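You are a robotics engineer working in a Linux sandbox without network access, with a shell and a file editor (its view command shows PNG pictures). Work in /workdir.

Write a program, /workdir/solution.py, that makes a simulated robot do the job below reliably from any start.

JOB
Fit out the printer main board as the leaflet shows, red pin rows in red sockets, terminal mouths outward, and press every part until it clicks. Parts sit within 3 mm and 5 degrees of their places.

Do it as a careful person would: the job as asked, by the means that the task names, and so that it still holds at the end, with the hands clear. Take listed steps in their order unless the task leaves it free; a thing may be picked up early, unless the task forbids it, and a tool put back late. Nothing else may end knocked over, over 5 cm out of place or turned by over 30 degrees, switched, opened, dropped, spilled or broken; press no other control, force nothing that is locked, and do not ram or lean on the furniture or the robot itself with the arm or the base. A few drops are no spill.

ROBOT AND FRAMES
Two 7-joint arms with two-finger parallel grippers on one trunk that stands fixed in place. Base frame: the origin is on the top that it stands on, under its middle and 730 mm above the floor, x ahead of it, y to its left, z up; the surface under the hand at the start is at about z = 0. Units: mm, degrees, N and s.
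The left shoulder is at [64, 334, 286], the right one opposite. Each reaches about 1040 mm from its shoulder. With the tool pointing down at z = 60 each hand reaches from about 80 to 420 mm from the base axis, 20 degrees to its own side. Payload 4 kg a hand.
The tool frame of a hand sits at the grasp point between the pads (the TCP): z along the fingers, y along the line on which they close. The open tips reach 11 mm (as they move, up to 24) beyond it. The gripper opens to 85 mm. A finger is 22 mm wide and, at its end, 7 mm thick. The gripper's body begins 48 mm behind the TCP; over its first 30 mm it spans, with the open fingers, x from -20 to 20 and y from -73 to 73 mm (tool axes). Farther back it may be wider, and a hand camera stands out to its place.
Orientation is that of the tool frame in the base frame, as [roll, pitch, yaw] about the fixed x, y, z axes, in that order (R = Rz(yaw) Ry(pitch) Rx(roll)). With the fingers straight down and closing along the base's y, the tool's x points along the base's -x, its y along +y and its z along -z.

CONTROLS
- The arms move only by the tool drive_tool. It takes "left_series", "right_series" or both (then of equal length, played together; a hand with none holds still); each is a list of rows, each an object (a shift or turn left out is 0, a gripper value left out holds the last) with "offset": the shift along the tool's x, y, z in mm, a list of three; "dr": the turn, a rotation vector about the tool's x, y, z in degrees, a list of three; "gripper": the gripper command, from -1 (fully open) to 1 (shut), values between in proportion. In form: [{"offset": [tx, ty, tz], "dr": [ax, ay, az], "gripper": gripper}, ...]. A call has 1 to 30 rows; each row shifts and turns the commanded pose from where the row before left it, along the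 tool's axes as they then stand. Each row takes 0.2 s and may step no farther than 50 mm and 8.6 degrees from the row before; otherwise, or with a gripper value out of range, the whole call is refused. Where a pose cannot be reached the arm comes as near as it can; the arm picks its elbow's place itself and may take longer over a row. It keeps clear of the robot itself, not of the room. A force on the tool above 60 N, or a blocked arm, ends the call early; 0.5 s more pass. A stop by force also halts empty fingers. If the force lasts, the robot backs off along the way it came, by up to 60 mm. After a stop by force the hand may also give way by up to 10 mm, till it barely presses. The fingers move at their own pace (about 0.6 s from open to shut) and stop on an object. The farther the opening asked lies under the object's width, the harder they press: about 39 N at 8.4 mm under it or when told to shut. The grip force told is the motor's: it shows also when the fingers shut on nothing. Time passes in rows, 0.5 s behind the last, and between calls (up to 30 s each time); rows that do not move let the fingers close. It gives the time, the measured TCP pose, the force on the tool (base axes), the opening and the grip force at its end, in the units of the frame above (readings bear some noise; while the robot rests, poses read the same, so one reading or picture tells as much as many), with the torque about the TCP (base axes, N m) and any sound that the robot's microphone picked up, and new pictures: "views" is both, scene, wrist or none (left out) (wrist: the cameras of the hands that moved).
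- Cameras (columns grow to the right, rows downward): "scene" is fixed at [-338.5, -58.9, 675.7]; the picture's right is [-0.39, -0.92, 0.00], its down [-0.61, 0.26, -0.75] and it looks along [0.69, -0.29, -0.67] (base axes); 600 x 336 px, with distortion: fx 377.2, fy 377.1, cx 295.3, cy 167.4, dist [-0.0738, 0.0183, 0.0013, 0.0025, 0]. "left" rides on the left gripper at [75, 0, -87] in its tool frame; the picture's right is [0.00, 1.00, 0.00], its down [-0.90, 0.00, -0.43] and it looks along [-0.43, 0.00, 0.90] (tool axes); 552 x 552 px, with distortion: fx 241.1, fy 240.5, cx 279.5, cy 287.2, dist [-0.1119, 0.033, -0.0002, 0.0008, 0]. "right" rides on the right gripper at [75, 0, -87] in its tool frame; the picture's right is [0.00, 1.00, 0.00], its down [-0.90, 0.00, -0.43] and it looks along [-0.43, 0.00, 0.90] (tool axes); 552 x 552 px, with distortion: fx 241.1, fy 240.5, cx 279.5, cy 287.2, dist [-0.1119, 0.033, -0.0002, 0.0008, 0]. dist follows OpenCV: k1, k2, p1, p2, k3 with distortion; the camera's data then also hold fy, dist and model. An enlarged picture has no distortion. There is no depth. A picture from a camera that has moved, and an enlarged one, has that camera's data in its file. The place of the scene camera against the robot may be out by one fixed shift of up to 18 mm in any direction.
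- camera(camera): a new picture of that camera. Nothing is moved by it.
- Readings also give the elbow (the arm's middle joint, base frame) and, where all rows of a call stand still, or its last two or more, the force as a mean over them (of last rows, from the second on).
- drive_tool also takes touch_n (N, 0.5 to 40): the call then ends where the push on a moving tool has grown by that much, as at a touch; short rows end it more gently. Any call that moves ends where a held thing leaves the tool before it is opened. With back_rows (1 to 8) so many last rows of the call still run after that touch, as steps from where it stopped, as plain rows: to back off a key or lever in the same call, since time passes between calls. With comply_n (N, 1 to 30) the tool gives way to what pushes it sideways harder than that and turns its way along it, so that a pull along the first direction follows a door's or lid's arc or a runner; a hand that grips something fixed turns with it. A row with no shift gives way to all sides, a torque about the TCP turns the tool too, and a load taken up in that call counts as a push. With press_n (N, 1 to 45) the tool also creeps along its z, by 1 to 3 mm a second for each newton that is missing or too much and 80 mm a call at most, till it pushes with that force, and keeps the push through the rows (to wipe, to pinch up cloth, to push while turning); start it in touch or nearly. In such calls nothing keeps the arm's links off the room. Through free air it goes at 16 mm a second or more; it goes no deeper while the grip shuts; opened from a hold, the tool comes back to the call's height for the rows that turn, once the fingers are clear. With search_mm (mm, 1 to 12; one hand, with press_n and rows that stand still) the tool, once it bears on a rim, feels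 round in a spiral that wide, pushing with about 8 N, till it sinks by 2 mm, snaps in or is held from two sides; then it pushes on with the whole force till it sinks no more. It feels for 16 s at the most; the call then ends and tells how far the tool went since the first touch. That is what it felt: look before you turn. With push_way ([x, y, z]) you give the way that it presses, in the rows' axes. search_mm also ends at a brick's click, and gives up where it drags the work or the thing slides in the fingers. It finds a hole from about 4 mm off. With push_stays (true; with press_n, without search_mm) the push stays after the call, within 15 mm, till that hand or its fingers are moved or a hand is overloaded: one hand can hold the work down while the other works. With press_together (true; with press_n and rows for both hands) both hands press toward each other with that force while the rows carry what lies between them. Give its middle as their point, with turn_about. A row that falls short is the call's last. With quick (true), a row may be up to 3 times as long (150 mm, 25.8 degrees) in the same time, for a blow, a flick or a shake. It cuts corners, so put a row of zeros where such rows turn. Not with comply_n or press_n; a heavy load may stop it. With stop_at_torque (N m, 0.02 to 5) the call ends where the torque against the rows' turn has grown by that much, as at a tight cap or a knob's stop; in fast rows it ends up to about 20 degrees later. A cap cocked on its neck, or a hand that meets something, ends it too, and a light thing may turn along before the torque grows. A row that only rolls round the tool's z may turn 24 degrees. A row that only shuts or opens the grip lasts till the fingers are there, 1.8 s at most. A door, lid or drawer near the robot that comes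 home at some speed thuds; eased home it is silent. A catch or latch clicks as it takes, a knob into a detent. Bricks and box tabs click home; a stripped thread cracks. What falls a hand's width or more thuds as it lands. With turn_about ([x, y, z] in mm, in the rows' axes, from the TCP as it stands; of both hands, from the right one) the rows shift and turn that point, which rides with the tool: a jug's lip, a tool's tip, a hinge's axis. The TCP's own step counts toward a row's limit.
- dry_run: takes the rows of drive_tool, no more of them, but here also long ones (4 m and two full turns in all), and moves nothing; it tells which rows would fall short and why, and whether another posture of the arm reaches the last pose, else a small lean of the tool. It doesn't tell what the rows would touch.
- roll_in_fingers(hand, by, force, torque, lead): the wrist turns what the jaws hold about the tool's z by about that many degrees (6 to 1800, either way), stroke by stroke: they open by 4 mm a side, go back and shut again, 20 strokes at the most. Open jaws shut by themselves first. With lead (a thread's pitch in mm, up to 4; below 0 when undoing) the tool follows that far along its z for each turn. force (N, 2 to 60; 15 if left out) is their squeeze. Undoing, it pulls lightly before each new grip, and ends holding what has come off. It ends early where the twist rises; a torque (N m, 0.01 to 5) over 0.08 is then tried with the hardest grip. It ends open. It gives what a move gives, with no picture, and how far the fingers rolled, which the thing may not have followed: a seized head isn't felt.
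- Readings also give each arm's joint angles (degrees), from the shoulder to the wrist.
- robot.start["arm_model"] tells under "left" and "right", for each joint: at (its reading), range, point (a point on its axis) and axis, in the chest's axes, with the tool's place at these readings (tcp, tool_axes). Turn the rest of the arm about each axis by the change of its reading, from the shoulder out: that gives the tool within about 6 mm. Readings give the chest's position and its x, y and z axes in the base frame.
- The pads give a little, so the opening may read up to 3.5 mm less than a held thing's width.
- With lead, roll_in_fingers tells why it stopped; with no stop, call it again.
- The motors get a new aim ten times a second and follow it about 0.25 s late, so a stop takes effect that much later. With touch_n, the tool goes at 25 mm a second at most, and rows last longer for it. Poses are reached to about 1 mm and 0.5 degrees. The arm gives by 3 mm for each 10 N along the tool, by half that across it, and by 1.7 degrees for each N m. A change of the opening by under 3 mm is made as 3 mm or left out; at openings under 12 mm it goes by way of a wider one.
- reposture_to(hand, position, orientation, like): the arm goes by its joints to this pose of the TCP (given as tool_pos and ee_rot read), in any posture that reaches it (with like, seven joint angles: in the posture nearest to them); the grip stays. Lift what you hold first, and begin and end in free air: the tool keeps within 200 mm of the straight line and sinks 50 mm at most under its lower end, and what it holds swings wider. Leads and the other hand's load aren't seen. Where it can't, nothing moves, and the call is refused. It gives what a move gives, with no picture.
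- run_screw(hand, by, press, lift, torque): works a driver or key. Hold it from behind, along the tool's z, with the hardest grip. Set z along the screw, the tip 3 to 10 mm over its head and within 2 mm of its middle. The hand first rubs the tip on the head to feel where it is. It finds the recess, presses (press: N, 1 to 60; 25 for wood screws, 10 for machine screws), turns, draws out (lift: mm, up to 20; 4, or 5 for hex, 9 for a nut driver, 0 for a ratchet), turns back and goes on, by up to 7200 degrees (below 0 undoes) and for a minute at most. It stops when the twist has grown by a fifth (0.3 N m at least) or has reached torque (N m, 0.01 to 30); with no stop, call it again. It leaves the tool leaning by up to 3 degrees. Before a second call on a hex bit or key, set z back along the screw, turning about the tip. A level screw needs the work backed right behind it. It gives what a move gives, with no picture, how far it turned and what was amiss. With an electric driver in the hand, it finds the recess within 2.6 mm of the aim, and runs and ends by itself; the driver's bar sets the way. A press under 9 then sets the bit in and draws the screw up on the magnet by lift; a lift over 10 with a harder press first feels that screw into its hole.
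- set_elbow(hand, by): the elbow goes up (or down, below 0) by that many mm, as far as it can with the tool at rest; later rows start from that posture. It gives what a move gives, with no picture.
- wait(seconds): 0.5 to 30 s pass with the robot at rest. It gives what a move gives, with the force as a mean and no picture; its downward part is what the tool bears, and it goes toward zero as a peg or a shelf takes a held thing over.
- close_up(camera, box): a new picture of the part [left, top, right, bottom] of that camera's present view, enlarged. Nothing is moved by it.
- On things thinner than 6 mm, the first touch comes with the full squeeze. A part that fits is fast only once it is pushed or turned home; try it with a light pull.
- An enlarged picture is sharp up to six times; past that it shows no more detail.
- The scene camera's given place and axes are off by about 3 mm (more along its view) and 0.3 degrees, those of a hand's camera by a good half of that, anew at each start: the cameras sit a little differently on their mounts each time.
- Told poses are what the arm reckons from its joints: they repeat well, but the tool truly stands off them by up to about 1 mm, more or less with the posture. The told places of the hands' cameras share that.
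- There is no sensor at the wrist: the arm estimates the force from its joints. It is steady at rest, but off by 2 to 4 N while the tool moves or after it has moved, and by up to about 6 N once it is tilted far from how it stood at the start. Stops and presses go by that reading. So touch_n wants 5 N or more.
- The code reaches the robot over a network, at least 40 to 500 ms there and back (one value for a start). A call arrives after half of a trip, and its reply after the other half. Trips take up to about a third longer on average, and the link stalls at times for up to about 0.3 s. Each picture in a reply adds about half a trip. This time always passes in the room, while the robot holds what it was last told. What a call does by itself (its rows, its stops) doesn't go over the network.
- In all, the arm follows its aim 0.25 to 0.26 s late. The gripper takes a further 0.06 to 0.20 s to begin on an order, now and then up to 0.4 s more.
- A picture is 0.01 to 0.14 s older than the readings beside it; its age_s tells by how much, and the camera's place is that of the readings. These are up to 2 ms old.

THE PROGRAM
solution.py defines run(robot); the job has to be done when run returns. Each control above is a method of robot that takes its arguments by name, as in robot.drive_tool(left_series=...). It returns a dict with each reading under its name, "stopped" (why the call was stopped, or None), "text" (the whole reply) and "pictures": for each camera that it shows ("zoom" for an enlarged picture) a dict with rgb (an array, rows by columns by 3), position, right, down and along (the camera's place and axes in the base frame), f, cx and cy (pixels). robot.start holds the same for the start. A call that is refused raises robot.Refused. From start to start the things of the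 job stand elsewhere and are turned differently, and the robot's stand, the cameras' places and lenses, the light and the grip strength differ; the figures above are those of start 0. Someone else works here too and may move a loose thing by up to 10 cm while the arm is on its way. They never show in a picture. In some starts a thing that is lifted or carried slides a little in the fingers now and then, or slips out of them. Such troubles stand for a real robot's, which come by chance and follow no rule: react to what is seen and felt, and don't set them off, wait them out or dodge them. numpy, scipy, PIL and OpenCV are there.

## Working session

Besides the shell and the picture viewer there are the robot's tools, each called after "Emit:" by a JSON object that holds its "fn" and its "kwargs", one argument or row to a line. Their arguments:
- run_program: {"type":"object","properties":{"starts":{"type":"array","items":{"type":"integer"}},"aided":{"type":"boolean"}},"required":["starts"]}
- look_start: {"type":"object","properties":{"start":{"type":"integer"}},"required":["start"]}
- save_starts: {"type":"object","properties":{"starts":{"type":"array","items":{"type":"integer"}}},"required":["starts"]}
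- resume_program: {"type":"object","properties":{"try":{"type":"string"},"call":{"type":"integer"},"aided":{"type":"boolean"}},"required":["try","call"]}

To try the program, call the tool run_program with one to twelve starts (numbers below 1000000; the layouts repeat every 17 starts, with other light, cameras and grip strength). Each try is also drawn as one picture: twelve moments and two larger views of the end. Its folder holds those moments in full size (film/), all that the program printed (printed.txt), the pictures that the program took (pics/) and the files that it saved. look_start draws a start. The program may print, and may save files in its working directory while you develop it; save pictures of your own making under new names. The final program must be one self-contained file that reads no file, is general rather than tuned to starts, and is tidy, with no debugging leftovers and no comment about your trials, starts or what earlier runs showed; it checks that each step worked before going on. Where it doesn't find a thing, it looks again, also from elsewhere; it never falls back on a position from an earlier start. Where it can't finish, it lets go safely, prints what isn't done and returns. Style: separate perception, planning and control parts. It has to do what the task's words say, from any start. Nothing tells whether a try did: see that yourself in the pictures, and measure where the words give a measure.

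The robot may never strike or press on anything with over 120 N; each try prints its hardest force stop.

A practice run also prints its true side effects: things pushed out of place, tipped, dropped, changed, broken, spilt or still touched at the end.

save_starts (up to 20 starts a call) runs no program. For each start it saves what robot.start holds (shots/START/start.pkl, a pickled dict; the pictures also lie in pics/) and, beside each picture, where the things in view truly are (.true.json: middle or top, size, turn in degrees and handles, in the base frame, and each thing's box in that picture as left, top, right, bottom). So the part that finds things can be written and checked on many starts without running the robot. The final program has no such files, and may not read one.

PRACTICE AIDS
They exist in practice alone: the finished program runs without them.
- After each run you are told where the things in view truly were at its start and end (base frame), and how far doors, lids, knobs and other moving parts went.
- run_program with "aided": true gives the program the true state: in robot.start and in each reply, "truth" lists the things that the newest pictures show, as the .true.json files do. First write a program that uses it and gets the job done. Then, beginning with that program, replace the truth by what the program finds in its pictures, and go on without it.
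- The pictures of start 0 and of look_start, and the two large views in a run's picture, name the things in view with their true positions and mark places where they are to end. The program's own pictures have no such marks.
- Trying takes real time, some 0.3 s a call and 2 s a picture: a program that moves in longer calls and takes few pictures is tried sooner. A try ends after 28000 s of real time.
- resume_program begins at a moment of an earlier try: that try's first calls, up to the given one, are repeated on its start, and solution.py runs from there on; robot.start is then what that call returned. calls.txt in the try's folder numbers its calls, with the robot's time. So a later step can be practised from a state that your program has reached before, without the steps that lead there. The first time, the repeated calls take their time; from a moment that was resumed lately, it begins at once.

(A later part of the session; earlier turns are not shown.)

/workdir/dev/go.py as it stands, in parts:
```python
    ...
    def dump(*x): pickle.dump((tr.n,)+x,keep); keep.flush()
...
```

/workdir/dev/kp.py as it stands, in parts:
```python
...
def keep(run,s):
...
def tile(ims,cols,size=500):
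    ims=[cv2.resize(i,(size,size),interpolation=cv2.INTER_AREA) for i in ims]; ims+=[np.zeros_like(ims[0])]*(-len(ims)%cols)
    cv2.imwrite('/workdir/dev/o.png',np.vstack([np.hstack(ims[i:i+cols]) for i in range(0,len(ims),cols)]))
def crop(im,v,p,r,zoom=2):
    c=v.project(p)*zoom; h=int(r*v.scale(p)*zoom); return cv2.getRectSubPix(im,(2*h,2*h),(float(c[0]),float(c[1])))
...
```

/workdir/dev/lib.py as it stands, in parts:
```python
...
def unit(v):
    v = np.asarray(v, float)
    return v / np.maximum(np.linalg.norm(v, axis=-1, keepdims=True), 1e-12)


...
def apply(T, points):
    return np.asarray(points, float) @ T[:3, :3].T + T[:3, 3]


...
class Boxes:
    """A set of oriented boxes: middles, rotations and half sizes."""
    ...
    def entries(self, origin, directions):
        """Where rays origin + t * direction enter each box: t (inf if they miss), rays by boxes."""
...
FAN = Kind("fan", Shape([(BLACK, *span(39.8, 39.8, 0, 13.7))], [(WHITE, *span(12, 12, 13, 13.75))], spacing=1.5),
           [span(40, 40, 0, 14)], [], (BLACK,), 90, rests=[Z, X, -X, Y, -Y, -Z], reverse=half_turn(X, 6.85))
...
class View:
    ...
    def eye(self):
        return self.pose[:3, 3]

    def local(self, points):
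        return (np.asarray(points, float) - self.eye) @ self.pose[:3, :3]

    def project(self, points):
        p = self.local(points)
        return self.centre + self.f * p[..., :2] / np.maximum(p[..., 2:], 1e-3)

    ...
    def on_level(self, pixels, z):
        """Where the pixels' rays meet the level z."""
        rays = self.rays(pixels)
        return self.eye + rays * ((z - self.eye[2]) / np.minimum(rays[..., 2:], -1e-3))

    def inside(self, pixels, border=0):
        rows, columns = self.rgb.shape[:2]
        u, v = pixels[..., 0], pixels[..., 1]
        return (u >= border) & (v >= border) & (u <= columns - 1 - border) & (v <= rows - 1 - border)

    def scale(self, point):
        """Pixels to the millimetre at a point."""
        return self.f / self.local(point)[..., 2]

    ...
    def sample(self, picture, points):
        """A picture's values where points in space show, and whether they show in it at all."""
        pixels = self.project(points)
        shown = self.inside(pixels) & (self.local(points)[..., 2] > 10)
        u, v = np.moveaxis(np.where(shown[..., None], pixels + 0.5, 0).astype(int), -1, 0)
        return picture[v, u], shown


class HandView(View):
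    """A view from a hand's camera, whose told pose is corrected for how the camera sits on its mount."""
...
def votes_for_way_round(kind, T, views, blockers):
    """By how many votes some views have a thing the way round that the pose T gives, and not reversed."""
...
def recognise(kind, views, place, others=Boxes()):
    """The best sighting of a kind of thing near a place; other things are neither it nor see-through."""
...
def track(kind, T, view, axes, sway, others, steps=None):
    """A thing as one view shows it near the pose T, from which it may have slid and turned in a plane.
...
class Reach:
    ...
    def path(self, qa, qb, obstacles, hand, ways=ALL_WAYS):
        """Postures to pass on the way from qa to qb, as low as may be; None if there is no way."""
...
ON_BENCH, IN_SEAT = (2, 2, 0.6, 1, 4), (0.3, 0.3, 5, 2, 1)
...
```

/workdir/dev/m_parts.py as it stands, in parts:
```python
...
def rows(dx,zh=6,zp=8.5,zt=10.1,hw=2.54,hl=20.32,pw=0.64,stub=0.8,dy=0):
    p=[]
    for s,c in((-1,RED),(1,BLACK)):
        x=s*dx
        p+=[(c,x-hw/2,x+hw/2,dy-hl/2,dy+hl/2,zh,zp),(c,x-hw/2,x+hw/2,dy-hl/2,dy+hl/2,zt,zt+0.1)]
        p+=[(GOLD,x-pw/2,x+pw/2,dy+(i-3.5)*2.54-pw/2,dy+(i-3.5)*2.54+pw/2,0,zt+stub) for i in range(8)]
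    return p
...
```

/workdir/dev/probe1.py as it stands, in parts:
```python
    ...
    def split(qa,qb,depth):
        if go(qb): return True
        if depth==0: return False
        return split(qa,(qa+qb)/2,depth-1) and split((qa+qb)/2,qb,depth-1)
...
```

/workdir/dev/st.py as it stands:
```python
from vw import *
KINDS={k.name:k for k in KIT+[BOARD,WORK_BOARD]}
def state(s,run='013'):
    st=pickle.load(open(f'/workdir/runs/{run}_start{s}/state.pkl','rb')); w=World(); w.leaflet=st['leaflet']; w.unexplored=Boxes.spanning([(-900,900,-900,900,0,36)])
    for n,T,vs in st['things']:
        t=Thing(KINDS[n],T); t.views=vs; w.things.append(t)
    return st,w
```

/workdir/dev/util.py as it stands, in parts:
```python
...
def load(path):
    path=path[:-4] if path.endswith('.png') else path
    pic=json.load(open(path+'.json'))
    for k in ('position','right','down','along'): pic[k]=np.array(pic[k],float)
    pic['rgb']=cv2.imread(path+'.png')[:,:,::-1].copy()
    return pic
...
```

```bash
cd /workdir; cat dev/stub.py; ls runs | tr '\n' ' '; ls runs/*/keep.pkl | wc -l; cat dev/util.py | head -80
```

```text
import sys; sys.path.insert(0,'/workdir/dev')
from go import go
def run(robot): go(robot, go_on=False, limit=9000)
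002_start1 003_start0 004_start0 005_start0 005_start11 005_start13 005_start16 005_start6 005_start7 006_start0 007_start0 008_start0 009_start0 010_start13 010_start6 011_start0 011_start1 011_start10 011_start11 011_start12 011_start2 011_start3 011_start4 011_start5 011_start7 011_start8 011_start9 012_start14 012_start15 012_start16 013_start0 013_start13 013_start6 013_start9 014_start13 015_start0 016_start0 017_start0 018_start0 018_start13 018_start6 018_start9 019_start0 020_start0 020_start1 020_start13 020_start16 020_start3 020_start4 020_start5 020_start6 021_start0 021_start1 021_start11 021_start13 021_start14 021_start15 021_start16 021_start2 021_start4 021_start6 021_start7 021_start9 022_start0 022_start1 022_start11 022_start12 022_start13 022_start16 022_start3 022_start4 022_start5 022_start6 022_start7 022_start9 023_start17 023_start18 023_start19 023_start20 023_start21 023_start22 023_start24 023_start28 023_start30 023_start31 023_start32 023_start33 024_start1 024_start23 024_start25 024_start26 024_start27 024_start28 024_start29 024_start32 024_start45 024_start47 024_start49 024_start50 025_start51 025_start52 025_start53 025_start54 025_start55 025_start56 025_start58 025_start60 025_start62 025_start64 025_start66 025_start67 026_start69 026_start71 026_start72 026_start73 026_start75 026_start77 026_start78 026_start79 026_start80 026_start81 026_start83 026_start84 027_start1020 027_start1022 027_start1023 027_start1024 027_start1026 027_start1027 027_start1028 027_start1031 027_start1033 027_start1034 027_start1035 027_start1036 028_start1 028_start11 028_start3 028_start4 029_start1034 030_start1034 031_start1034 032_start1034 033_start1034 034_start1034 035_start1034 036_start1034 037_start1034 039_start2042 039_start2043 039_start2044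 039_start2047 039_start2048 039_start2050 039_start2051 039_start2052 039_start2053 039_start2054 039_start2055 039_start2056 041_start2055 042_start1 042_start3 042_start4 043_start1 044_start1 045_start1 046_start1 047_start1 048_start3060 048_start3061 048_start3062 048_start3063 048_start3064 048_start3066 048_start3067 048_start3071 048_start3073 048_start3074 048_start3075 048_start3076 049_start7 051_start3067 052_start3067 96
import numpy as np, cv2, os, sys, time, pickle
from scipy.spatial.transform import Rotation as Rot

def pose(r,h):
    return np.array(r[h+'_tool_pos']), Rot.from_euler('xyz', r[h+'_ee_rot'], degrees=True).as_matrix()

def rows_to(p0,R0,p1,R1,step=45,ang=8):
    rv=Rot.from_matrix(R0.T@R1).as_rotvec()
    n=int(max(1,np.ceil(np.linalg.norm(p1-p0)/step),np.ceil(np.degrees(np.linalg.norm(rv))/ang)))
    rows=[];R=R0
    for i in range(n):
        rows.append({'offset':(R.T@(p1-p0)/n).tolist(),'dr':np.degrees(rv/n).tolist()})
        R=R@Rot.from_rotvec(rv/n).as_matrix()
    return rows

def down(yaw):
    return Rot.from_euler('xyz',[180,0,yaw],degrees=True).as_matrix()
def rx(a): return Rot.from_euler('x',a,degrees=True).as_matrix()
def ry(a): return Rot.from_euler('y',a,degrees=True).as_matrix()
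def rz(a): return Rot.from_euler('z',a,degrees=True).as_matrix()
def proj(pic,P):
    P=np.atleast_2d(P)-pic['position']
    x=P@pic['right'];y=P@pic['down'];z=P@pic['along']
    x=x/z;y=y/z
    if 'dist' in pic:
        k1,k2,p1,p2,k3=pic['dist']; r2=x*x+y*y
        s=1+k1*r2+k2*r2*r2
        x,y=x*s+2*p1*x*y+p2*(r2+2*x*x),y*s+p1*(r2+2*y*y)+2*p2*x*y
    return np.stack([pic['f']*x+pic['cx'],pic.get('fy',pic['f'])*y+pic['cy']],-1)
class Bot:
    def __init__(s,robot): s.robot=robot; s.r=robot.start
    def go(s,h,p,R,**kw):
        p0,R0=pose(s.r,h)
        rows=rows_to(p0,R0,np.array(p,float),R)
        while rows:
            s.r=s.robot.drive_tool(**{h+'_series':rows[:30]},**kw); rows=rows[30:]
        p1,R1=pose(s.r,h)
        print(h,'go',np.round(p,1),'->',p1,'ang err %.1f'%np.degrees(Rot.from_matrix(R.T@R1).magnitude()),s.r['stopped'],s.r[h+'_joint angles'])
        return s.r
def zoom_at(robot,cam,pic,P,half_mm):
    """close-up round the point P"""
    P=np.array(P,float)
    d=(P-pic['position'])@pic['along']
    uv=proj(pic,P)[0]; h=half_mm*pic['f']/d
    H,W=pic['rgb'].shape[:2]
    box=[int(max(0,uv[0]-h)),int(max(0,uv[1]-h)),int(min(W,uv[0]+h)),int(min(H,uv[1]+h))]
    return robot.close_up(camera=cam,box=box)['pictures']['zoom']
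CAM=np.array([75.,0,-87])
def things(r,name): return [t for t in r['truth'] if t['name']==name] if isinstance(r['truth'],list) else [t for t in r['truth']['things'] if t['name']==name]
def aim(P,yaw,tilt,dist,ang=12):
    """tool pose whose camera sees P at distance dist, ang degrees off the tool's z (toward the fingers)"""
    R=down(yaw)@ry(tilt)
    d=np.array([-np.sin(np.radians(ang)),0,np.cos(np.radians(ang))])
    return np.array(P,float)-R@(CAM+dist*d),R
import json
def load(path):
    path=path[:-4] if path.endswith('.png') else path
    pic=json.load(open(path+'.json'))
    for k in ('position','right','down','along'): pic[k]=np.array(pic[k],float)
    pic['rgb']=cv2.imread(path+'.png')[:,:,::-1].copy()
    return pic
def rect(pic,O,A,B,ar,br,res,grid=10,gamma=1.0):
    """picture on the plane O+a*A+b*B; a to the right, b up"""
    a=np.arange(ar[0],ar[1],res);b=np.arange(br[1],br[0],-res)
    aa,bb=np.meshgrid(a,b)
    P=np.array(O,float)+aa.reshape(-1,1)*A+bb.reshape(-1,1)*B
    uv=proj(pic,P).reshape(*aa.shape,2).astype(np.float32)
    uv[(((P-pic['position'])@pic['along'])<=0).reshape(aa.shape)]=-10
    im=cv2.remap(pic['rgb'][:,:,::-1].copy(),uv[...,0],uv[...,1],cv2.INTER_CUBIC)
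    if gamma!=1: im=(255*(im/255.)**gamma).astype(np.uint8)
    if grid:
        o=im.copy()
        for x in np.arange(np.ceil(ar[0]/grid)*grid,ar[1],grid):
            c=int(round((x-ar[0])/res)); cv2.line(o,(c,0),(c,im.shape[0]),(255,0,255),1)
        for y in np.arange(np.ceil(br[0]/grid)*grid,br[1],grid):
            c=int(round((br[1]-y)/res)); cv2.line(o,(0,c),(im.shape[1],c),(255,0,255),1)
        im=cv2.addWeighted(im,0.65,o,0.35,0)
        for x in np.arange(np.ceil(ar[0]/grid/2)*grid*2,ar[1],grid*2):
            cv2.putText(im,'%g'%x,(int((x-ar[0])/res)-8,10),0,0.35,(0,0,255),1)
        for y in np.arange(np.ceil(br[0]/grid/2)*grid*2,br[1],grid*2):
```

```bash
cd /workdir; cat dev/go.py; grep -l "faces the other way" runs/*/printed.txt | while read f; do echo $f $(grep "faces the other way" $f | cut -c1-70 | sort | uniq -c); done; cat dev/kp.py | head -40
```

```text
"""dev runner: the real program with logging"""
import sys; sys.path.insert(0,'/workdir/dev')
from log import *
from t_plan import desc
import copy,traceback
def which(robot):
    for n in range(17):
        s=pickle.load(open(f'/workdir/shots/{n}/start.pkl','rb'))
        if np.allclose(s['left_tool_pos'],robot.start['left_tool_pos'],atol=0.3) and np.allclose(s['right_tool_pos'],robot.start['right_tool_pos'],atol=0.3): return n
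def slim(v):
    v=copy.copy(v); v.__dict__.pop('smooth',None); v.rgb=cv2.imencode('.jpg',v.rgb,[1,97])[1]; return v
def go(robot,plans={},go_on=True,limit=5400,fake={}):
    f=Fitter(robot); s=which(robot); c=f.crew; steps=STEPS
    if s in plans:
        w,c=restore(robot,s); f.world,f.crew=w,c; f.scout=Scout(c); f.handler=Handler(c,f.scout); steps=[STEPS[i] for i in plans[s]]
        f.survey=lambda:[c.rise(a) for a in c.arms.values()]
    if s in fake:
        b=w.the(BOARD); b.pose=moved(b.pose@frame(turn(Z,fake[s][2])),(*fake[s][:2],0))
    tr=Trace(c); tr.limit=limit; tap=Tap(c.link); keep=open('keep.pkl','wb')
    def dump(*x): pickle.dump((tr.n,)+x,keep); keep.flush()
    track0,rec0,mis0,next0,fill0,init0=lib.track,lib.recognise,lib.misplacement,Planner.next_transfer,f.fill,Setback.__init__
    def track(kind,T,view,axes,sway,others,steps=None):
        r=track0(kind,T,view,axes,sway,others,steps); dump('track',kind.name,T,slim(view),axes,sway,others,r.pose,r.match,r.support)
        tr.say('track',kind.name,'m %.2f s %.2f'%(r.match,r.support),'' if r.as_expected else 'FAIL','step',pose6(inverse(T)@r.pose),tap.err(kind,r.pose)+' pre '+tap.err(kind,T)[4:]); return r
    def rec(kind,views,place,others=Boxes()):
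        r=rec0(kind,views,place,others); dump('rec',kind.name,place,[slim(v) for v in views],others,r.pose,r.match,r.support)
        tr.say('rec',kind.name,len(views),bench(place),'m %.2f s %.2f'%(r.match,r.support),r.clear,tap.err(kind,r.pose)); return r
    def mis(kind,T):
        r=mis0(kind,T)
        if r[0]<15 and abs(r[1])<30: tr.say('rel',pose6(T),'aside %.2f'%r[0])
        return r
    def nxt(p):
        t0=time.process_time(); t=next0(p); tr.say('PLAN',p.seat.kind.name,t and t.part.kind.name,t and desc(t),t and bench(t.part.middle),'%.0fs'%(time.process_time()-t0))
        dump('plan',STEPS.index(p.seat),[(x.kind.name,x.pose,x.seat and STEPS.index(x.seat)) for x in f.world.things],f.world.leaflet); return t
    hm0=LeafletWatch.has_moved
    def hm(W,v):
        T=W.pose; b=W.best(v,1,T,0,0)[1]; r=hm0(W,v); tr.say('LEAFLET MOVED' if r else 'leaflet','%.2f ref %.2f'%(b,np.mean(W.patterns[1]!=0)),*((bench(T[:3,3]),bench(W.pose[:3,3]),angle_between(T,W.pose)) if r else ())); return r
    LeafletWatch.has_moved=hm
    fs0=lib.find_shifted
    def fs(*a):
        r=fs0(*a); tr.say('SHIFTED m %.2f s %.2f'%(r.match,r.support),tap.err(BOARD,r.pose),'pre',tap.err(BOARD,a[1])); return r
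    lib.find_shifted=fs
    def init(e,m,*a): init0(e,m,*a); tr.say('SETBACK',m)
    lib.track,lib.recognise,lib.misplacement,Planner.next_transfer,Setback.__init__=track,rec,mis,nxt,init
    try:
        if f.survey():
            for seat in steps:
                if seat.carrier is BRIDGE and not f.is_filled(STEPS[-2]): break
                f.fill(seat); tr.say('SEAT',seat.kind.name,f.is_filled(seat))
                if not f.is_filled(seat) and not go_on: break
    except Exception: tr.say(traceback.format_exc()); print(traceback.format_exc()[-600:])
    finally: f.finish()
    print('layout',s,'calls',tr.n,'t %.0f cpu %.0f real %.0f'%(c.link.readings['t'],time.process_time(),time.time()-tr.t0))
runs/048_start3073/printed.txt 1 Setback: the fan faces the other way.
from st import *
def keep(run,s):
    f=open(glob.glob(f'/workdir/runs/*{run}_start{s}/keep.pkl')[-1],'rb'); out=[]
    def fat(v): v.rgb=cv2.imdecode(v.rgb,1); return v
    while True:
        try: x=list(pickle.load(f))
        except (EOFError,pickle.UnpicklingError): return out
        if x[1]=='track': fat(x[4])
        if x[1]=='rec': [fat(v) for v in x[4]]
        out.append(x)
def planworld(x):
    w=World(); w.leaflet=x[4]; w.unexplored=Boxes.spanning([(-900,900,-900,900,0,36)])
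    for n,T,seat in [y for y in x[3] if y[0] in KINDS]:
        t=Thing(KINDS[n],T); t.seat=None if seat is None else STEPS[seat]; w.things.append(t)
    return w,STEPS[x[2]]
def tile(ims,cols,size=500):
    ims=[cv2.resize(i,(size,size),interpolation=cv2.INTER_AREA) for i in ims]; ims+=[np.zeros_like(ims[0])]*(-len(ims)%cols)
    cv2.imwrite('/workdir/dev/o.png',np.vstack([np.hstack(ims[i:i+cols]) for i in range(0,len(ims),cols)]))
def crop(im,v,p,r,zoom=2):
    c=v.project(p)*zoom; h=int(r*v.scale(p)*zoom); return cv2.getRectSubPix(im,(2*h,2*h),(float(c[0]),float(c[1])))
if __name__=='__main__':
    # kp.py run start n[:kindprefix] ... 
    K=keep(sys.argv[1],sys.argv[2]); ims=[]
    for a in sys.argv[3:]:
        n,_,k=a.partition(':'); raw=k.endswith('!'); k=k.rstrip('!')
        for x in K:
            if x[0]!=int(n) or x[1]=='plan' or not x[2].startswith(k): continue
            kind=KINDS[x[2]]; pose=x[-3]
            for v in [x[4]] if x[1]=='track' else x[4]:
                im=show(kind.shape,moved(pose,9999*Z*raw),v,3); im=crop(im,v,apply(pose,kind.shape.middle),min(kind.shape.radius*1.2+8,60),3)
                im=cv2.resize(im,(500,500),interpolation=cv2.INTER_AREA); cv2.putText(im,'%s %s'%(n,x[2]),(4,16),0,0.55,(255,255,0),2); ims.append(im)
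            break
    tile(ims,3 if len(ims)!=4 else 2)
```

```bash
cd /workdir/dev; export OMP_NUM_THREADS=1; cat > t110.py <<'E'
from kp import *
import multiprocessing as mp
def one(path):
    f=open(path,'rb'); out=[]
    while True:
        try: x=list(pickle.load(f))
        except Exception: break
        if x[1] in('track','rec') and x[2]=='fan':
            out.append((path.split('/')[-2],x))
    return out
if __name__=='__main__':
    with mp.Pool(6) as p: R=sum(p.map(one,sorted(glob.glob('/workdir/runs/*/keep.pkl'))),[])
    pickle.dump(R,open('fans.pkl','wb'))
    print(len(R), sum(x[1]=='track' for _,x in R))
E
nproc; time python3 t110.py; ls -la fans.pkl
```

```text
1
250 189
-rw-r--r-- 1 agent agent 32151943 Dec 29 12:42 fans.pkl
real	0m1.879s
user	0m1.396s
sys	0m0.904s
```

```bash
cd /workdir/dev; export OMP_NUM_THREADS=1; cat > t111.py <<'E'
from kp import *
R=pickle.load(open('fans.pkl','rb'))
ims=[];rows=[]
def grid(r0,r1):
    g=np.array([(x,y) for x in np.arange(-18,18.1,1.0) for y in np.arange(-18,18.1,1.0)]); d=np.abs(g).max(axis=1)
    return g[(d>=r0)&(d<=r1)]
hub,ring=grid(0,4),grid(9,17)
for run,x in R:
    views=[x[4]] if x[1]=='track' else x[4]
    pose,m,s=x[-3:]
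    if m<0.2 or s<0.18: continue
    others=x[7] if x[1]=='track' else x[5]
    for v in views:
        v.rgb=cv2.imdecode(v.rgb,1)
        mid=apply(pose,FAN.shape.middle); facing=pose[:3,2]@unit(v.eye-mid)
        z=13.7 if facing>0 else 0
        vals=[]
        for g in (hub,ring):
            P=apply(pose,np.column_stack([g,np.full(len(g),z)])); rgb,sh=v.sample(v.smooth,P)
            sight=P-v.eye; rg=(v.fingers+others).entries(v.eye,unit(sight)).min(axis=1); sh&=rg>np.linalg.norm(sight,axis=1)-0.8
            vals+= [np.median(rgb[sh].mean(axis=1)) if sh.any() else np.nan, sh.mean()]
        vote=votes_for_way_round(FAN,pose,[v],others)
        rows.append((run,x[0],x[1],m,s,facing,*vals,vote))
        im=crop(cv2.resize(v.rgb[:,:,::-1],None,fx=1,fy=1),v,mid,32,1); ims.append(cv2.resize(im,(100,100),interpolation=cv2.INTER_AREA))
pickle.dump((rows,ims),open('fanrows.pkl','wb'))
A=np.array([r[3:] for r in rows])
print(len(A))
ratio=A[:,3]/A[:,5]
for nm,sel in (('label side',A[:,2]>0.3),('back side',A[:,2]<-0.3),('edge',abs(A[:,2])<=0.3)):
    if sel.any():
        print(nm,sel.sum(),'ratio',np.round(np.nanpercentile(ratio[sel],[0,1,5,25,50,75,95,99,100]),2),'hub',np.round(np.nanpercentile(A[sel,3],[0,1,5,50,95,100]),2),'ring',np.round(np.nanpercentile(A[sel,5],[0,5,50,95,100]),2),'votes',np.unique(A[sel,7],return_counts=True))
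for i in np.argsort(ratio):
    r=rows[i]
    if r[5]>0.3 and (ratio[i]<2.2 or r[-1]<=0): print(i,r[0],r[1],r[2],np.round(r[3:],2),'%.2f'%ratio[i])
E
python3 t111.py
```

```text
309
label side 297 ratio [ 1.06  2.91  4.51  6.85 10.5  14.02 20.46 30.94 57.29] hub [0.19 0.2  0.54 0.74 1.02 1.14] ring [0.02 0.04 0.08 0.13 0.28] votes (array([-5., -3., -2., -1.,  1.,  2.,  3.,  4.]), array([  2,   1,   4,   1,  10, 116, 135,  28]))
back side 7 ratio [ 0.24  0.61  2.08  6.7   8.47 10.94 12.32 12.73 12.83] hub [0.05 0.06 0.11 0.62 0.74 0.74] ring [0.03 0.04 0.07 0.17 0.19] votes (array([-4., -3., -2.,  1.]), array([2, 1, 2, 2]))
edge 5 ratio [ 0.58  0.59  0.64  0.88 40.52 43.22 54.79 57.1  57.68] hub [0.02 0.02 0.05 0.69 1.03 1.04] ring [0.02 0.02 0.02 0.19 0.23] votes (array([0.]), array([5]))
111 023_start30 818 rec [ 0.78  0.37  0.31  0.3   1.    0.28  1.   -1.  ] 1.06
217 025_start58 909 track [ 0.95  0.84  0.36  0.24  1.    0.09  1.   -2.  ] 2.57
221 025_start58 934 track [ 0.78  0.8   0.59  0.2   1.    0.08  1.   -3.  ] 2.61
223 025_start58 975 track [ 0.83  0.91  0.88  0.19  1.    0.07  1.   -5.  ] 2.93
218 025_start58 916 track [ 0.84  0.78  0.48  0.2   1.    0.07  1.   -2.  ] 2.99
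222 025_start58 957 track [ 0.83  0.91  0.88  0.19  1.    0.06  1.   -5.  ] 3.07
219 025_start58 925 track [ 0.75  0.7   0.45  0.2   1.    0.06  1.   -2.  ] 3.36
220 025_start58 931 track [ 0.74  0.72  0.45  0.21  1.    0.06  1.   -2.  ] 3.46
```

```bash
cd /workdir/dev; export OMP_NUM_THREADS=1; cat > t112.py <<'E'
import pickle,numpy as np,cv2
rows,ims=pickle.load(open('fanrows.pkl','rb'))
sel=[i for i,r in enumerate(rows) if r[5]<=0.3 or r[6]/r[8]<4.5 or r[-1]<=0]
out=[]
for i in sel:
    r=rows[i]; print(i,r[:3],np.round(r[3:],2))
    im=cv2.resize((255*(ims[i]/255.)**0.6).astype(np.uint8),(170,170)); cv2.putText(im,str(i),(3,14),0,0.5,(0,255,255),1); out.append(im)
out+=[np.zeros_like(out[0])]*(-len(out)%7)
cv2.imwrite('o.png',np.vstack([np.hstack(out[i:i+7]) for i in range(0,len(out),7)]))
E
python3 t112.py; grep -h -i "fan" ../shots/*/pics/*scene*.true.json 2>/dev/null | head -3; ls ../shots/0 ../shots/0/pics
```

```text
5 ('018_start13', 101, 'track') [0.64 0.67 0.76 0.64 1.   0.17 1.   2.  ]
7 ('018_start13', 110, 'track') [0.75 0.85 0.81 0.63 1.   0.14 1.   2.  ]
36 ('021_start13', 183, 'track') [0.68 0.68 0.77 0.6  1.   0.15 1.   2.  ]
48 ('021_start2', 113, 'track') [0.96 0.79 0.25 0.69 1.   0.02 1.   0.  ]
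68 ('023_start18', 95, 'rec') [0.94 0.77 0.79 0.57 1.   0.13 1.   3.  ]
75 ('023_start19', 607, 'track') [0.93 0.72 0.25 1.04 1.   0.02 1.   0.  ]
109 ('023_start30', 816, 'rec') [0.75 0.44 0.05 0.2  1.   0.23 1.   0.  ]
110 ('023_start30', 816, 'rec') [ 0.75  0.44 -0.31  0.28  1.    0.03  1.    1.  ]
111 ('023_start30', 818, 'rec') [ 0.78  0.37  0.31  0.3   1.    0.28  1.   -1.  ]
112 ('023_start30', 818, 'rec') [ 0.78  0.37 -0.03  0.02  1.    0.03  1.    0.  ]
113 ('023_start30', 818, 'rec') [ 0.78  0.37 -0.31  0.05  1.    0.19  0.96  1.  ]
125 ('023_start32', 93, 'rec') [0.98 0.97 0.81 0.6  1.   0.13 1.   3.  ]
159 ('024_start32', 109, 'rec') [0.98 0.98 0.81 0.62 1.   0.14 1.   3.  ]
163 ('024_start45', 115, 'rec') [0.78 0.67 0.81 0.56 1.   0.13 1.   3.  ]
192 ('025_start53', 626, 'track') [0.93 0.74 0.25 1.03 1.   0.02 1.   0.  ]
212 ('025_start58', 104, 'rec') [ 0.86  0.7  -0.97  0.73  1.    0.1   1.   -4.  ]
213 ('025_start58', 104, 'rec') [ 0.86  0.7  -0.75  0.74  1.    0.07  1.   -2.  ]
214 ('025_start58', 886, 'track') [ 0.83  0.81 -0.99  0.7   1.    0.11  1.   -4.  ]
215 ('025_start58', 897, 'track') [ 0.79  0.78 -0.95  0.62  1.    0.05  1.   -3.  ]
216 ('025_start58', 903, 'track') [ 0.85  1.   -0.87  0.47  1.    0.04  1.   -2.  ]
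217 ('025_start58', 909, 'track') [ 0.95  0.84  0.36  0.24  1.    0.09  1.   -2.  ]
218 ('025_start58', 916, 'track') [ 0.84  0.78  0.48  0.2   1.    0.07  1.   -2.  ]
219 ('025_start58', 925, 'track') [ 0.75  0.7   0.45  0.2   1.    0.06  1.   -2.  ]
220 ('025_start58', 931, 'track') [ 0.74  0.72  0.45  0.21  1.    0.06  1.   -2.  ]
221 ('025_start58', 934, 'track') [ 0.78  0.8   0.59  0.2   1.    0.08  1.   -3.  ]
222 ('025_start58', 957, 'track') [ 0.83  0.91  0.88  0.19  1.    0.06  1.   -5.  ]
223 ('025_start58', 975, 'track') [ 0.83  0.91  0.88  0.19  1.    0.07  1.   -5.  ]
{"time_s": 0.0, "things": [{"name": "printer main board", "centre": [263.0, -249.0, 39.0], "size": [164.0, 108.0, 53.0], "yaw": -45.0, "tilt": 0, "foot_top_z": [12.0, 65.0], "box": [238, 160, 307, 230]}, {"name": "stepper driver", "centre": [228.0, -79.0, 19.0], "size": [15.0, 20.0, 22.0], "yaw": -162.0, "tilt": 104, "foot_top_z": [9.0, 29.0], "box": [203, 222, 214, 234]}, {"name": "stepper driver", "centre": [211.0, -18.0, 7.0], "size": [15.0, 20.0, 22.0], "yaw": -24.0, "tilt": 104, "foot_top_z": [-3.0, 17.0], "box": [178, 240, 189, 251]}, {"name": "stepper driver", "centre": [209.0, -110.0, 23.0], "size": [15.0, 20.0, 22.0], "yaw": -45.0, "tilt": 0, "foot_top_z": [12.0, 34.0], "box": [218, 224, 229, 236]}, {"name": "stepper driver", "centre": [35.0, -202.0, 11.0], "size": [15.0, 20.0, 22.0], "yaw": 105.0, "tilt": 180, "foot_top_z": [0.0, 22.0], "box": [286, 277, 298, 289]}, {"name": "stepper driver", "centre": [169.0, 15.0, 11.0], "size": [15.0, 20.0, 22.0], "yaw": 43.0, "tilt": 0, "foot_top_z": [0.0, 22.0], "box": [170, 259, 178, 270]}, {"name": "radio module", "centre": [105.0, -28.0, 19.0], "size": [26.0, 34.0, 13.0], "yaw": -9.0, "tilt": 0, "foot_top_z": [12.0, 25.0], "box": [194, 273, 207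, 289]}, {"name": "board fuse", "centre": [205.0, -341.0, 14.0], "size": [19.0, 6.0, 19.0], "yaw": -173.0, "tilt": 87, "foot_top_z": [11.0, 18.0], "box": [313, 200, 324, 208]}, {"name": "board fuse", "centre": [327.0, -176.0, 14.0], "size": [19.0, 6.0, 19.0], "yaw": 143.0, "tilt": 90, "foot_top_z": [11.0, 17.0], "box": [232, 186, 242, 192]}, {"name": "terminal block", "centre": [303.0, -386.0, 19.0], "size": [24.0, 13.0, 21.0], "yaw": 43.0, "tilt": 90, "foot_top_z": [12.0, 25.0], "box": [313, 167, 324, 176]}, {"name": "terminal block", "centre": [339.0, -335.0, 19.0], "size": [14.0, 13.0, 21.0], "yaw": -79.0, "tilt": 90, "foot_top_z": [12.0, 25.0], "box": [291, 164, 299, 173]}, {"name": "fan bridge", "centre": [81.0, -180.0, 26.0], "size": [164.0, 48.0, 9.0], "yaw": -45.0, "tilt": 0, "foot_top_z": [21.0, 30.0], "box": [244, 231, 300, 304]}, {"name": "driver fan", "centre": [227.0, -397.0, 15.0], "size": [40.0, 40.0, 14.0], "yaw": -52.0, "tilt": 24, "foot_top_z": [0.0, 31.0]}, {"name": "main board leaflet", "centre": [470.0, -93.0, 133.0], "size": [420.0, 193.0, 265.0], "yaw": -50.0, "tilt": 0, "foot_top_z": [0.0, 265.0], "box": [98, 41, 265, 235]}, {"name": "small work board", "centre": [247.0, -247.0, 11.0], "size": [520.0, 220.0, 21.0], "yaw": -45.0, "tilt": 0, "foot_top_z": [0.0, 21.0], "box": [176, 134, 327, 318]}]}
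{"time_s": 0.0, "things": [{"name": "printer main board", "centre": [263.0, -249.0, 39.0], "size": [164.0, 108.0, 53.0], "yaw": -45.0, "tilt": 0, "foot_top_z": [12.0, 65.0], "box": [259, 183, 339, 249]}, {"name": "stepper driver", "centre": [160.0, -295.0, 19.0], "size": [15.0, 20.0, 22.0], "yaw": -112.0, "tilt": 104, "foot_top_z": [9.0, 29.0], "box": [247, 224, 259, 236]}, {"name": "stepper driver", "centre": [90.0, -81.0, 19.0], "size": [15.0, 20.0, 22.0], "yaw": 109.0, "tilt": 104, "foot_top_z": [9.0, 29.0], "box": [234, 169, 242, 177]}, {"name": "stepper driver", "centre": [183.0, -9.0, 11.0], "size": [15.0, 20.0, 22.0], "yaw": 34.0, "tilt": 180, "foot_top_z": [0.0, 22.0], "box": [270, 156, 278, 166]}, {"name": "stepper driver", "centre": [288.0, -144.0, 19.0], "size": [15.0, 20.0, 22.0], "yaw": 103.0, "tilt": 104, "foot_top_z": [9.0, 29.0], "box": [306, 186, 315, 195]}, {"name": "stepper driver", "centre": [234.0, -95.0, 19.0], "size": [15.0, 20.0, 22.0], "yaw": -78.0, "tilt": 104, "foot_top_z": [9.0, 29.0], "box": [286, 173, 294, 182]}, {"name": "radio module", "centre": [216.0, -134.0, 19.0], "size": [26.0, 34.0, 13.0], "yaw": -135.0, "tilt": 0, "foot_top_z": [12.0, 25.0], "box": [274, 181, 290, 192]}, {"name": "board fuse", "centre": [445.0, -253.0, 2.0], "size": [19.0, 6.0, 19.0], "yaw": -31.0, "tilt": 87, "foot_top_z": [-1.0, 6.0], "box": [370, 224, 379, 231]}, {"name": "board fuse", "centre": [393.0, -329.0, 14.0], "size": [19.0, 6.0, 19.0], "yaw": -134.0, "tilt": 87, "foot_top_z": [11.0, 18.0], "box": [349, 241, 360, 250]}, {"name": "terminal block", "centre": [209.0, -350.0, 19.0], "size": [24.0, 13.0, 21.0], "yaw": -18.0, "tilt": 90, "foot_top_z": [12.0, 25.0], "box": [265, 243, 278, 255]}, {"name": "terminal block", "centre": [352.0, -223.0, 19.0], "size":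 [14.0, 13.0, 21.0], "yaw": -87.0, "tilt": 90, "foot_top_z": [12.0, 25.0], "box": [331, 208, 341, 215]}, {"name": "fan bridge", "centre": [81.0, -180.0, 26.0], "size": [164.0, 48.0, 9.0], "yaw": -45.0, "tilt": 0, "foot_top_z": [21.0, 30.0], "box": [219, 178, 255, 216]}, {"name": "driver fan", "centre": [277.0, -406.0, 19.0], "size": [40.0, 40.0, 14.0], "yaw": -94.0, "tilt": 0, "foot_top_z": [12.0, 26.0], "box": [291, 259, 312, 280]}, {"name": "main board leaflet", "centre": [420.0, -48.0, 133.0], "size": [420.0, 193.0, 265.0], "yaw": -50.0, "tilt": 0, "foot_top_z": [0.0, 265.0], "box": [286, 56, 455, 232]}, {"name": "small work board", "centre": [248.0, -247.0, 11.0], "size": [520.0, 220.0, 21.0], "yaw": -45.0, "tilt": 0, "foot_top_z": [0.0, 21.0], "box": [219, 156, 409, 318]}]}
{"time_s": 0.0, "things": [{"name": "printer main board", "centre": [263.0, -249.0, 39.0], "size": [164.0, 108.0, 53.0], "yaw": -45.0, "tilt": 0, "foot_top_z": [12.0, 65.0], "box": [304, 200, 377, 255]}, {"name": "stepper driver", "centre": [149.0, -166.0, 19.0], "size": [15.0, 20.0, 22.0], "yaw": 72.0, "tilt": 104, "foot_top_z": [9.0, 29.0], "box": [308, 209, 320, 217]}, {"name": "stepper driver", "centre": [164.0, -274.0, 19.0], "size": [15.0, 20.0, 22.0], "yaw": 14.0, "tilt": 104, "foot_top_z": [9.0, 29.0], "box": [282, 220, 296, 232]}, {"name": "stepper driver", "centre": [250.0, -69.0, 7.0], "size": [15.0, 20.0, 22.0], "yaw": -90.0, "tilt": 104, "foot_top_z": [-3.0, 17.0], "box": [370, 211, 379, 220]}, {"name": "stepper driver", "centre": [262.0, -123.0, 19.0], "size": [15.0, 20.0, 22.0], "yaw": -98.0, "tilt": 104, "foot_top_z": [9.0, 29.0], "box": [362, 212, 374, 222]}, {"name": "stepper driver", "centre": [222.0, -31.0, 7.0], "size": [15.0, 20.0, 22.0], "yaw": 0.0, "tilt": 104, "foot_top_z":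 [-3.0, 17.0], "box": [365, 206, 377, 213]}, {"name": "radio module", "centre": [121.0, 7.0, 12.0], "size": [26.0, 34.0, 13.0], "yaw": -44.0, "tilt": 32, "foot_top_z": [-1.0, 24.0], "box": [336, 195, 351, 199]}, {"name": "board fuse", "centre": [309.0, -185.0, 14.0], "size": [19.0, 6.0, 19.0], "yaw": 106.0, "tilt": 87, "foot_top_z": [11.0, 18.0], "box": [368, 230, 379, 235]}, {"name": "board fuse", "centre": [388.0, -328.0, 14.0], "size": [19.0, 6.0, 19.0], "yaw": -21.0, "tilt": 87, "foot_top_z": [11.0, 18.0], "box": [367, 262, 382, 271]}, {"name": "terminal block", "centre": [323.0, -410.0, 19.0], "size": [24.0, 13.0, 21.0], "yaw": -15.0, "tilt": 90, "foot_top_z": [12.0, 25.0], "box": [304, 263, 324, 278]}, {"name": "terminal block", "centre": [335.0, -160.0, 7.0], "size": [14.0, 13.0, 21.0], "yaw": 138.0, "tilt": 90, "foot_top_z": [0.0, 13.0], "box": [385, 231, 397, 239]}, {"name": "fan bridge", "centre": [81.0, -180.0, 26.0], "size": [164.0, 48.0, 9.0], "yaw": -45.0, "tilt": 0, "foot_top_z": [21.0, 30.0], "box": [274, 197, 302, 220]}, {"name": "driver fan", "centre": [252.0, -395.0, 19.0], "size": [40.0, 40.0, 14.0], "yaw": 118.0, "tilt": 0, "foot_top_z": [12.0, 26.0], "box": [271, 247, 299, 265]}, {"name": "main board leaflet", "centre": [425.0, -51.0, 133.0], "size": [420.0, 193.0, 265.0], "yaw": -42.0, "tilt": 0, "foot_top_z": [0.0, 265.0], "box": [374, 102, 567, 281]}, {"name": "small work board", "centre": [247.0, -247.0, 11.0], "size": [520.0, 220.0, 21.0], "yaw": -45.0, "tilt": 0, "foot_top_z": [0.0, 21.0], "box": [268, 199, 443, 312]}]}
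../shots/0:
pics
start.pkl

../shots/0/pics:
000_left.json
000_left.png
000_left.true.json
000_right.json
000_right.png
000_right.true.json
000_scene.json
000_scene.png
000_scene.true.json
```

View /workdir/dev/o.png

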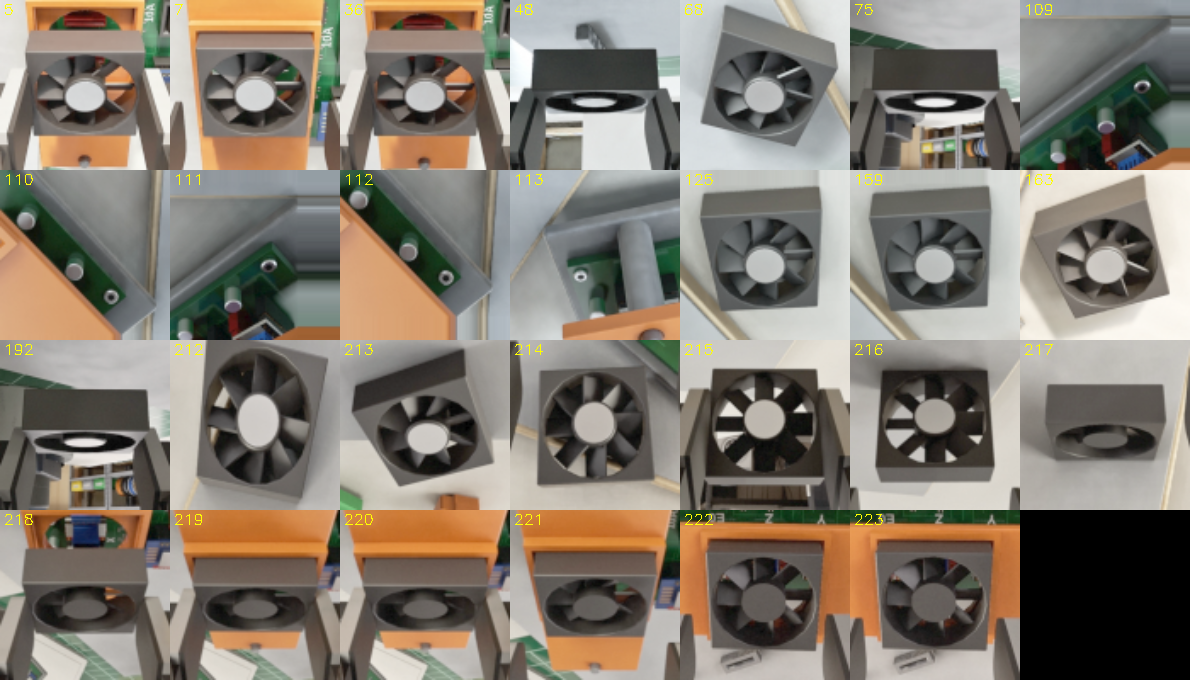

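```bash
cd /workdir/dev; export OMP_NUM_THREADS=1; cat > t113.py <<'E'
from kp import *
import util
R=pickle.load(open('fans.pkl','rb'))
rows=[]
hub=np.array([(x,y) for x in np.linspace(-3.5,3.5,5) for y in np.linspace(-3.5,3.5,5)])
cor=np.array([(sx*a,sy*b) for sx in(-1,1) for sy in(-1,1) for a,b in ((17,17),(18.3,17),(17,18.3),(18.3,14.5),(14.5,18.3),(15.8,15.8))])
def stat(pose,v,others):
    mid=apply(pose,FAN.shape.middle); facing=pose[:3,2]@unit(v.eye-mid)
    z=13.7 if facing>0 else 0
    vals=[]
    for g in (hub,cor):
        P=apply(pose,np.column_stack([g,np.full(len(g),z)])); rgb,sh=v.sample(v.smooth,P)
        sight=P-v.eye; rg=(v.fingers+others).entries(v.eye,unit(sight)).min(axis=1); sh&=rg>np.linalg.norm(sight,axis=1)-0.8
        vals+= [np.median(rgb[sh].mean(axis=1)) if sh.any() else np.nan, sh.mean()]
    return facing,*vals
if __name__=='__main__':
  for run,x in R:
    views=[x[4]] if x[1]=='track' else x[4]
    pose,m,s=x[-3:]
    if m<0.2 or s<0.18: continue
    others=x[7] if x[1]=='track' else x[5]
    for v in views:
        v.rgb=cv2.imdecode(v.rgb,1)
        rows.append((run,x[0],x[1],m,s,*stat(pose,v,others)))
  A=np.array([r[3:] for r in rows]); ratio=A[:,3]/A[:,5]
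  print(np.round(np.nanpercentile(ratio,[0,1,5,25,50,75,95,99,100]),2))
  for i in np.argsort(ratio)[:34]:
    r=rows[i]; print(i,r[0],r[1],r[2],np.round(r[3:],2),'%.2f'%ratio[i])
  print('3073')
  for n in ('811','893','895','897','902','910','919'):
    pic=util.load(f'/workdir/runs/048_start3073/pics/{n}_zoom.png'); v=HandView(pic,np.eye(4),50)
    print(n,v.eye,v.on_level(np.array(pic['rgb'].shape[1::-1])/2,15))
E
python3 t113.py
```

```text
[0.16 1.04 2.07 3.05 3.32 3.62 4.15 5.29 8.14]
113 023_start30 818 rec [ 0.78  0.37 -0.31  0.05  1.    0.29  1.  ] 0.16
112 023_start30 818 rec [ 0.78  0.37 -0.03  0.02  1.    0.02  1.  ] 0.73
109 023_start30 816 rec [0.75 0.44 0.05 0.2  1.   0.23 1.  ] 0.89
222 025_start58 957 track [0.83 0.91 0.88 0.19 1.   0.18 1.  ] 1.04
223 025_start58 975 track [0.83 0.91 0.88 0.19 1.   0.18 1.  ] 1.05
217 025_start58 909 track [0.95 0.84 0.36 0.24 1.   0.22 1.  ] 1.09
221 025_start58 934 track [0.78 0.8  0.59 0.2  1.   0.18 1.  ] 1.10
111 023_start30 818 rec [0.78 0.37 0.31 0.3  1.   0.22 0.96] 1.32
218 025_start58 916 track [0.84 0.78 0.48 0.2  1.   0.15 1.  ] 1.34
220 025_start58 931 track [0.74 0.72 0.45 0.21 1.   0.15 1.  ] 1.40
219 025_start58 925 track [0.75 0.7  0.45 0.2  1.   0.14 1.  ] 1.43
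192 025_start53 626 track [0.93 0.74 0.25 1.04 1.   0.65 1.  ] 1.60
75 023_start19 607 track [0.93 0.72 0.25 1.03 1.   0.6  1.  ] 1.73
48 021_start2 113 track [0.96 0.79 0.25 0.69 1.   0.37 1.  ] 1.84
165 024_start45 629 track [0.87 0.78 0.96 0.52 1.   0.26 1.  ] 1.97
76 023_start19 613 track [0.84 0.69 0.48 1.09 1.   0.52 1.  ] 2.07
193 025_start53 632 track [0.84 0.68 0.49 1.08 1.   0.52 1.  ] 2.08
164 024_start45 115 rec [0.78 0.67 0.79 0.49 1.   0.22 1.  ] 2.22
61 021_start9 135 track [0.81 0.61 0.78 0.94 1.   0.42 1.  ] 2.22
59 021_start9 117 track [0.83 0.79 0.81 0.92 1.   0.41 1.  ] 2.24
60 021_start9 124 track [0.79 0.63 0.75 0.97 1.   0.43 1.  ] 2.28
163 024_start45 115 rec [0.78 0.67 0.81 0.56 1.   0.24 1.  ] 2.31
83 023_start20 627 track [0.87 0.8  0.94 0.46 1.   0.2  1.  ] 2.33
106 023_start30 129 rec [0.9  0.67 0.71 1.02 1.   0.43 1.  ] 2.36
49 021_start2 119 track [0.93 0.82 0.5  0.83 1.   0.35 1.  ] 2.36
47 021_start2 106 track [0.9  0.76 0.48 1.05 1.   0.44 1.  ] 2.39
131 024_start23 115 rec [0.89 0.8  0.75 0.99 1.   0.41 0.79] 2.40
235 025_start64 105 rec [0.9  0.85 0.76 1.07 1.   0.44 1.  ] 2.45
74 023_start19 600 track [0.89 0.74 0.5  1.09 1.   0.44 1.  ] 2.46
191 025_start53 619 track [0.9  0.77 0.49 1.01 1.   0.41 1.  ] 2.48
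175 024_start50 747 track [0.85 0.82 0.78 1.02 1.   0.4  1.  ] 2.51
272 026_start77 110 rec [0.91 0.8  0.76 1.09 1.   0.42 1.  ] 2.58
293 026_start81 111 rec [0.9  0.85 0.75 1.1  1.   0.43 1.  ] 2.58
4 018_start13 94 track [0.95 0.9  0.83 0.74 1.   0.28 1.  ] 2.59
3073
811 [ 307.9 -362.7  190.9] [ 292.06 -372.92   15.  ]
893 [ 385.9 -369.8  142.2] [ 282.26 -398.25   15.  ]
895 [ 311.  -499.9  141.9] [ 282.66 -396.26   15.  ]
897 [ 257.1 -399.7  196.3] [ 303.79 -386.02   15.  ]
902 [ 364.1 -320.6  149.7] [ 290.01 -372.52   15.  ]
910 [ 302.6 -502.9  184.6] [ 216.6  -404.64   15.  ]
919 [ 303.8 -501.4  183.1] [ 219.24 -407.3    15.  ]
```

```bash
cd /workdir/dev; export OMP_NUM_THREADS=1; cat > t114.py <<'E'
from t113 import *
def V(n,o=50): return HandView(util.load(f'/workdir/runs/048_start3073/pics/{n}_zoom.png'),np.eye(4),o)
s=recognise(FAN,[V(893),V(895),V(897)],np.array([290,-385,15.])); print(s.match,s.support,apply(s.pose,FAN.shape.middle),s.pose[:3,2])
for n in (811,893,895,897,902):
    v=V(n); t=track(FAN,s.pose,v,np.eye(3),ON_BENCH,Boxes()); st=stat(t.pose,v,Boxes()); print(n,'m %.2f s %.2f'%(t.match,t.support),np.round(st,2),st[1]/st[3],votes_for_way_round(FAN,t.pose,[v],Boxes()))
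ims=[]
for n in (811,814,817,819,822,825,827,830,833,835,848,851):
    try: im=util.load(f'/workdir/runs/048_start3073/pics/{n}_zoom.png')['rgb'][:,:,::-1].copy()
    except Exception: continue
    cv2.putText(im,str(n),(4,30),0,1,(0,255,255),2); ims.append(im)
tile(ims,4,330)
E
python3 t114.py; ls ../runs/048_start3073/pics | grep png | tail -45 | tr '\n' ' '
```

```text
0.9559451937675476 0.9407003610408345 [ 291.67 -370.55   19.23] [-0.01 -0.    1.  ]
811 m 0.97 s 0.94 [0.99 0.84 1.   0.22 1.  ] 3.8620267 3
893 m 0.95 s 0.86 [0.79 1.07 1.   0.3  0.75] 3.505915 3
895 m 0.97 s 0.95 [0.68 0.71 1.   0.2  1.  ] 3.5803816 2
897 m 0.96 s 1.00 [0.97 0.71 1.   0.21 1.  ] 3.4070249 3
902 m 0.96 s 0.95 [0.83 0.94 1.   0.24 1.  ] 3.9328682 3
822_zoom.png 824_zoom.png 826_zoom.png 827_scene.png 828_scene.png 830_zoom.png 831_scene.png 833_zoom.png 836_zoom.png 838_zoom.png 839_scene.png 845_zoom.png 846_scene.png 848_zoom.png 849_scene.png 851_zoom.png 856_zoom.png 858_zoom.png 859_scene.png 861_zoom.png 863_zoom.png 866_zoom.png 867_scene.png 868_scene.png 870_zoom.png 871_scene.png 873_zoom.png 876_zoom.png 877_scene.png 878_scene.png 880_zoom.png 881_scene.png 883_zoom.png 886_zoom.png 887_scene.png 888_scene.png 890_zoom.png 891_scene.png 893_zoom.png 895_zoom.png 897_zoom.png 898_scene.png 902_zoom.png 910_zoom.png 919_zoom.png 
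```

View /workdir/dev/o.png

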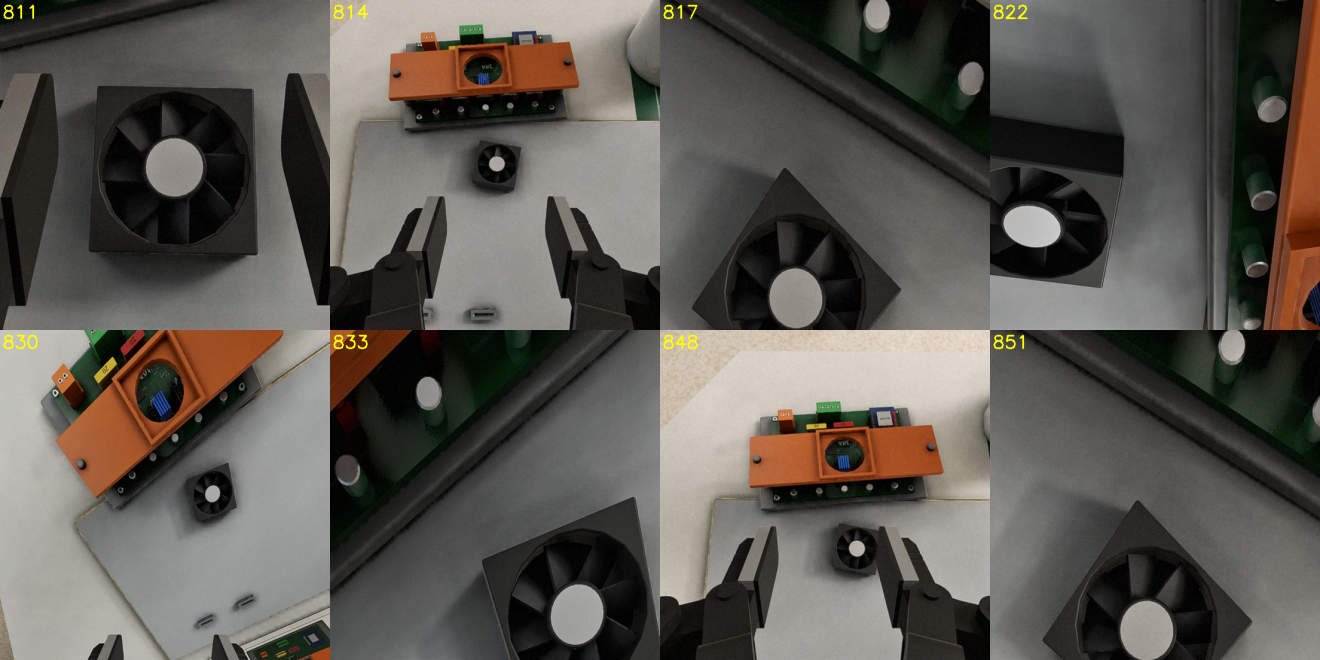

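```bash
cd /workdir/dev; export OMP_NUM_THREADS=1; cat > t115.py <<'E'
from t113 import *
import re
def V(n,o=85): return HandView(util.load(f'/workdir/runs/048_start3073/pics/{n:03d}_zoom.png'),np.eye(4),o)
ns=sorted(int(os.path.basename(p)[:3]) for p in glob.glob('/workdir/runs/048_start3073/pics/*_zoom.png'))
P=np.array([291.7,-370.5,19.2]); ims=[]
for n in ns:
    if n>200: break
    v=V(n); px=v.project(P)
    if v.inside(px) and v.local(P)[2]>0:
        print(n,px,v.rgb.shape,'%.1f px/mm'%v.scale(P),v.eye)
        if v.scale(P)>3:
            im=v.rgb[:,:,::-1].copy(); cv2.putText(im,str(n),(4,30),0,1,(0,255,255),2); ims.append(im)
tile(ims,4,330)
E
python3 t115.py
```

```text
Traceback (most recent call last):
  File "/workdir/dev/t115.py", line 4, in <module>
    ns=sorted(int(os.path.basename(p)[:3]) for p in glob.glob('/workdir/runs/048_start3073/pics/*_zoom.png'))
  File "/workdir/dev/t115.py", line 4, in <genexpr>
    ns=sorted(int(os.path.basename(p)[:3]) for p in glob.glob('/workdir/runs/048_start3073/pics/*_zoom.png'))
                  ^^
NameError: name 'os' is not defined. Did you forget to import 'os'?
```

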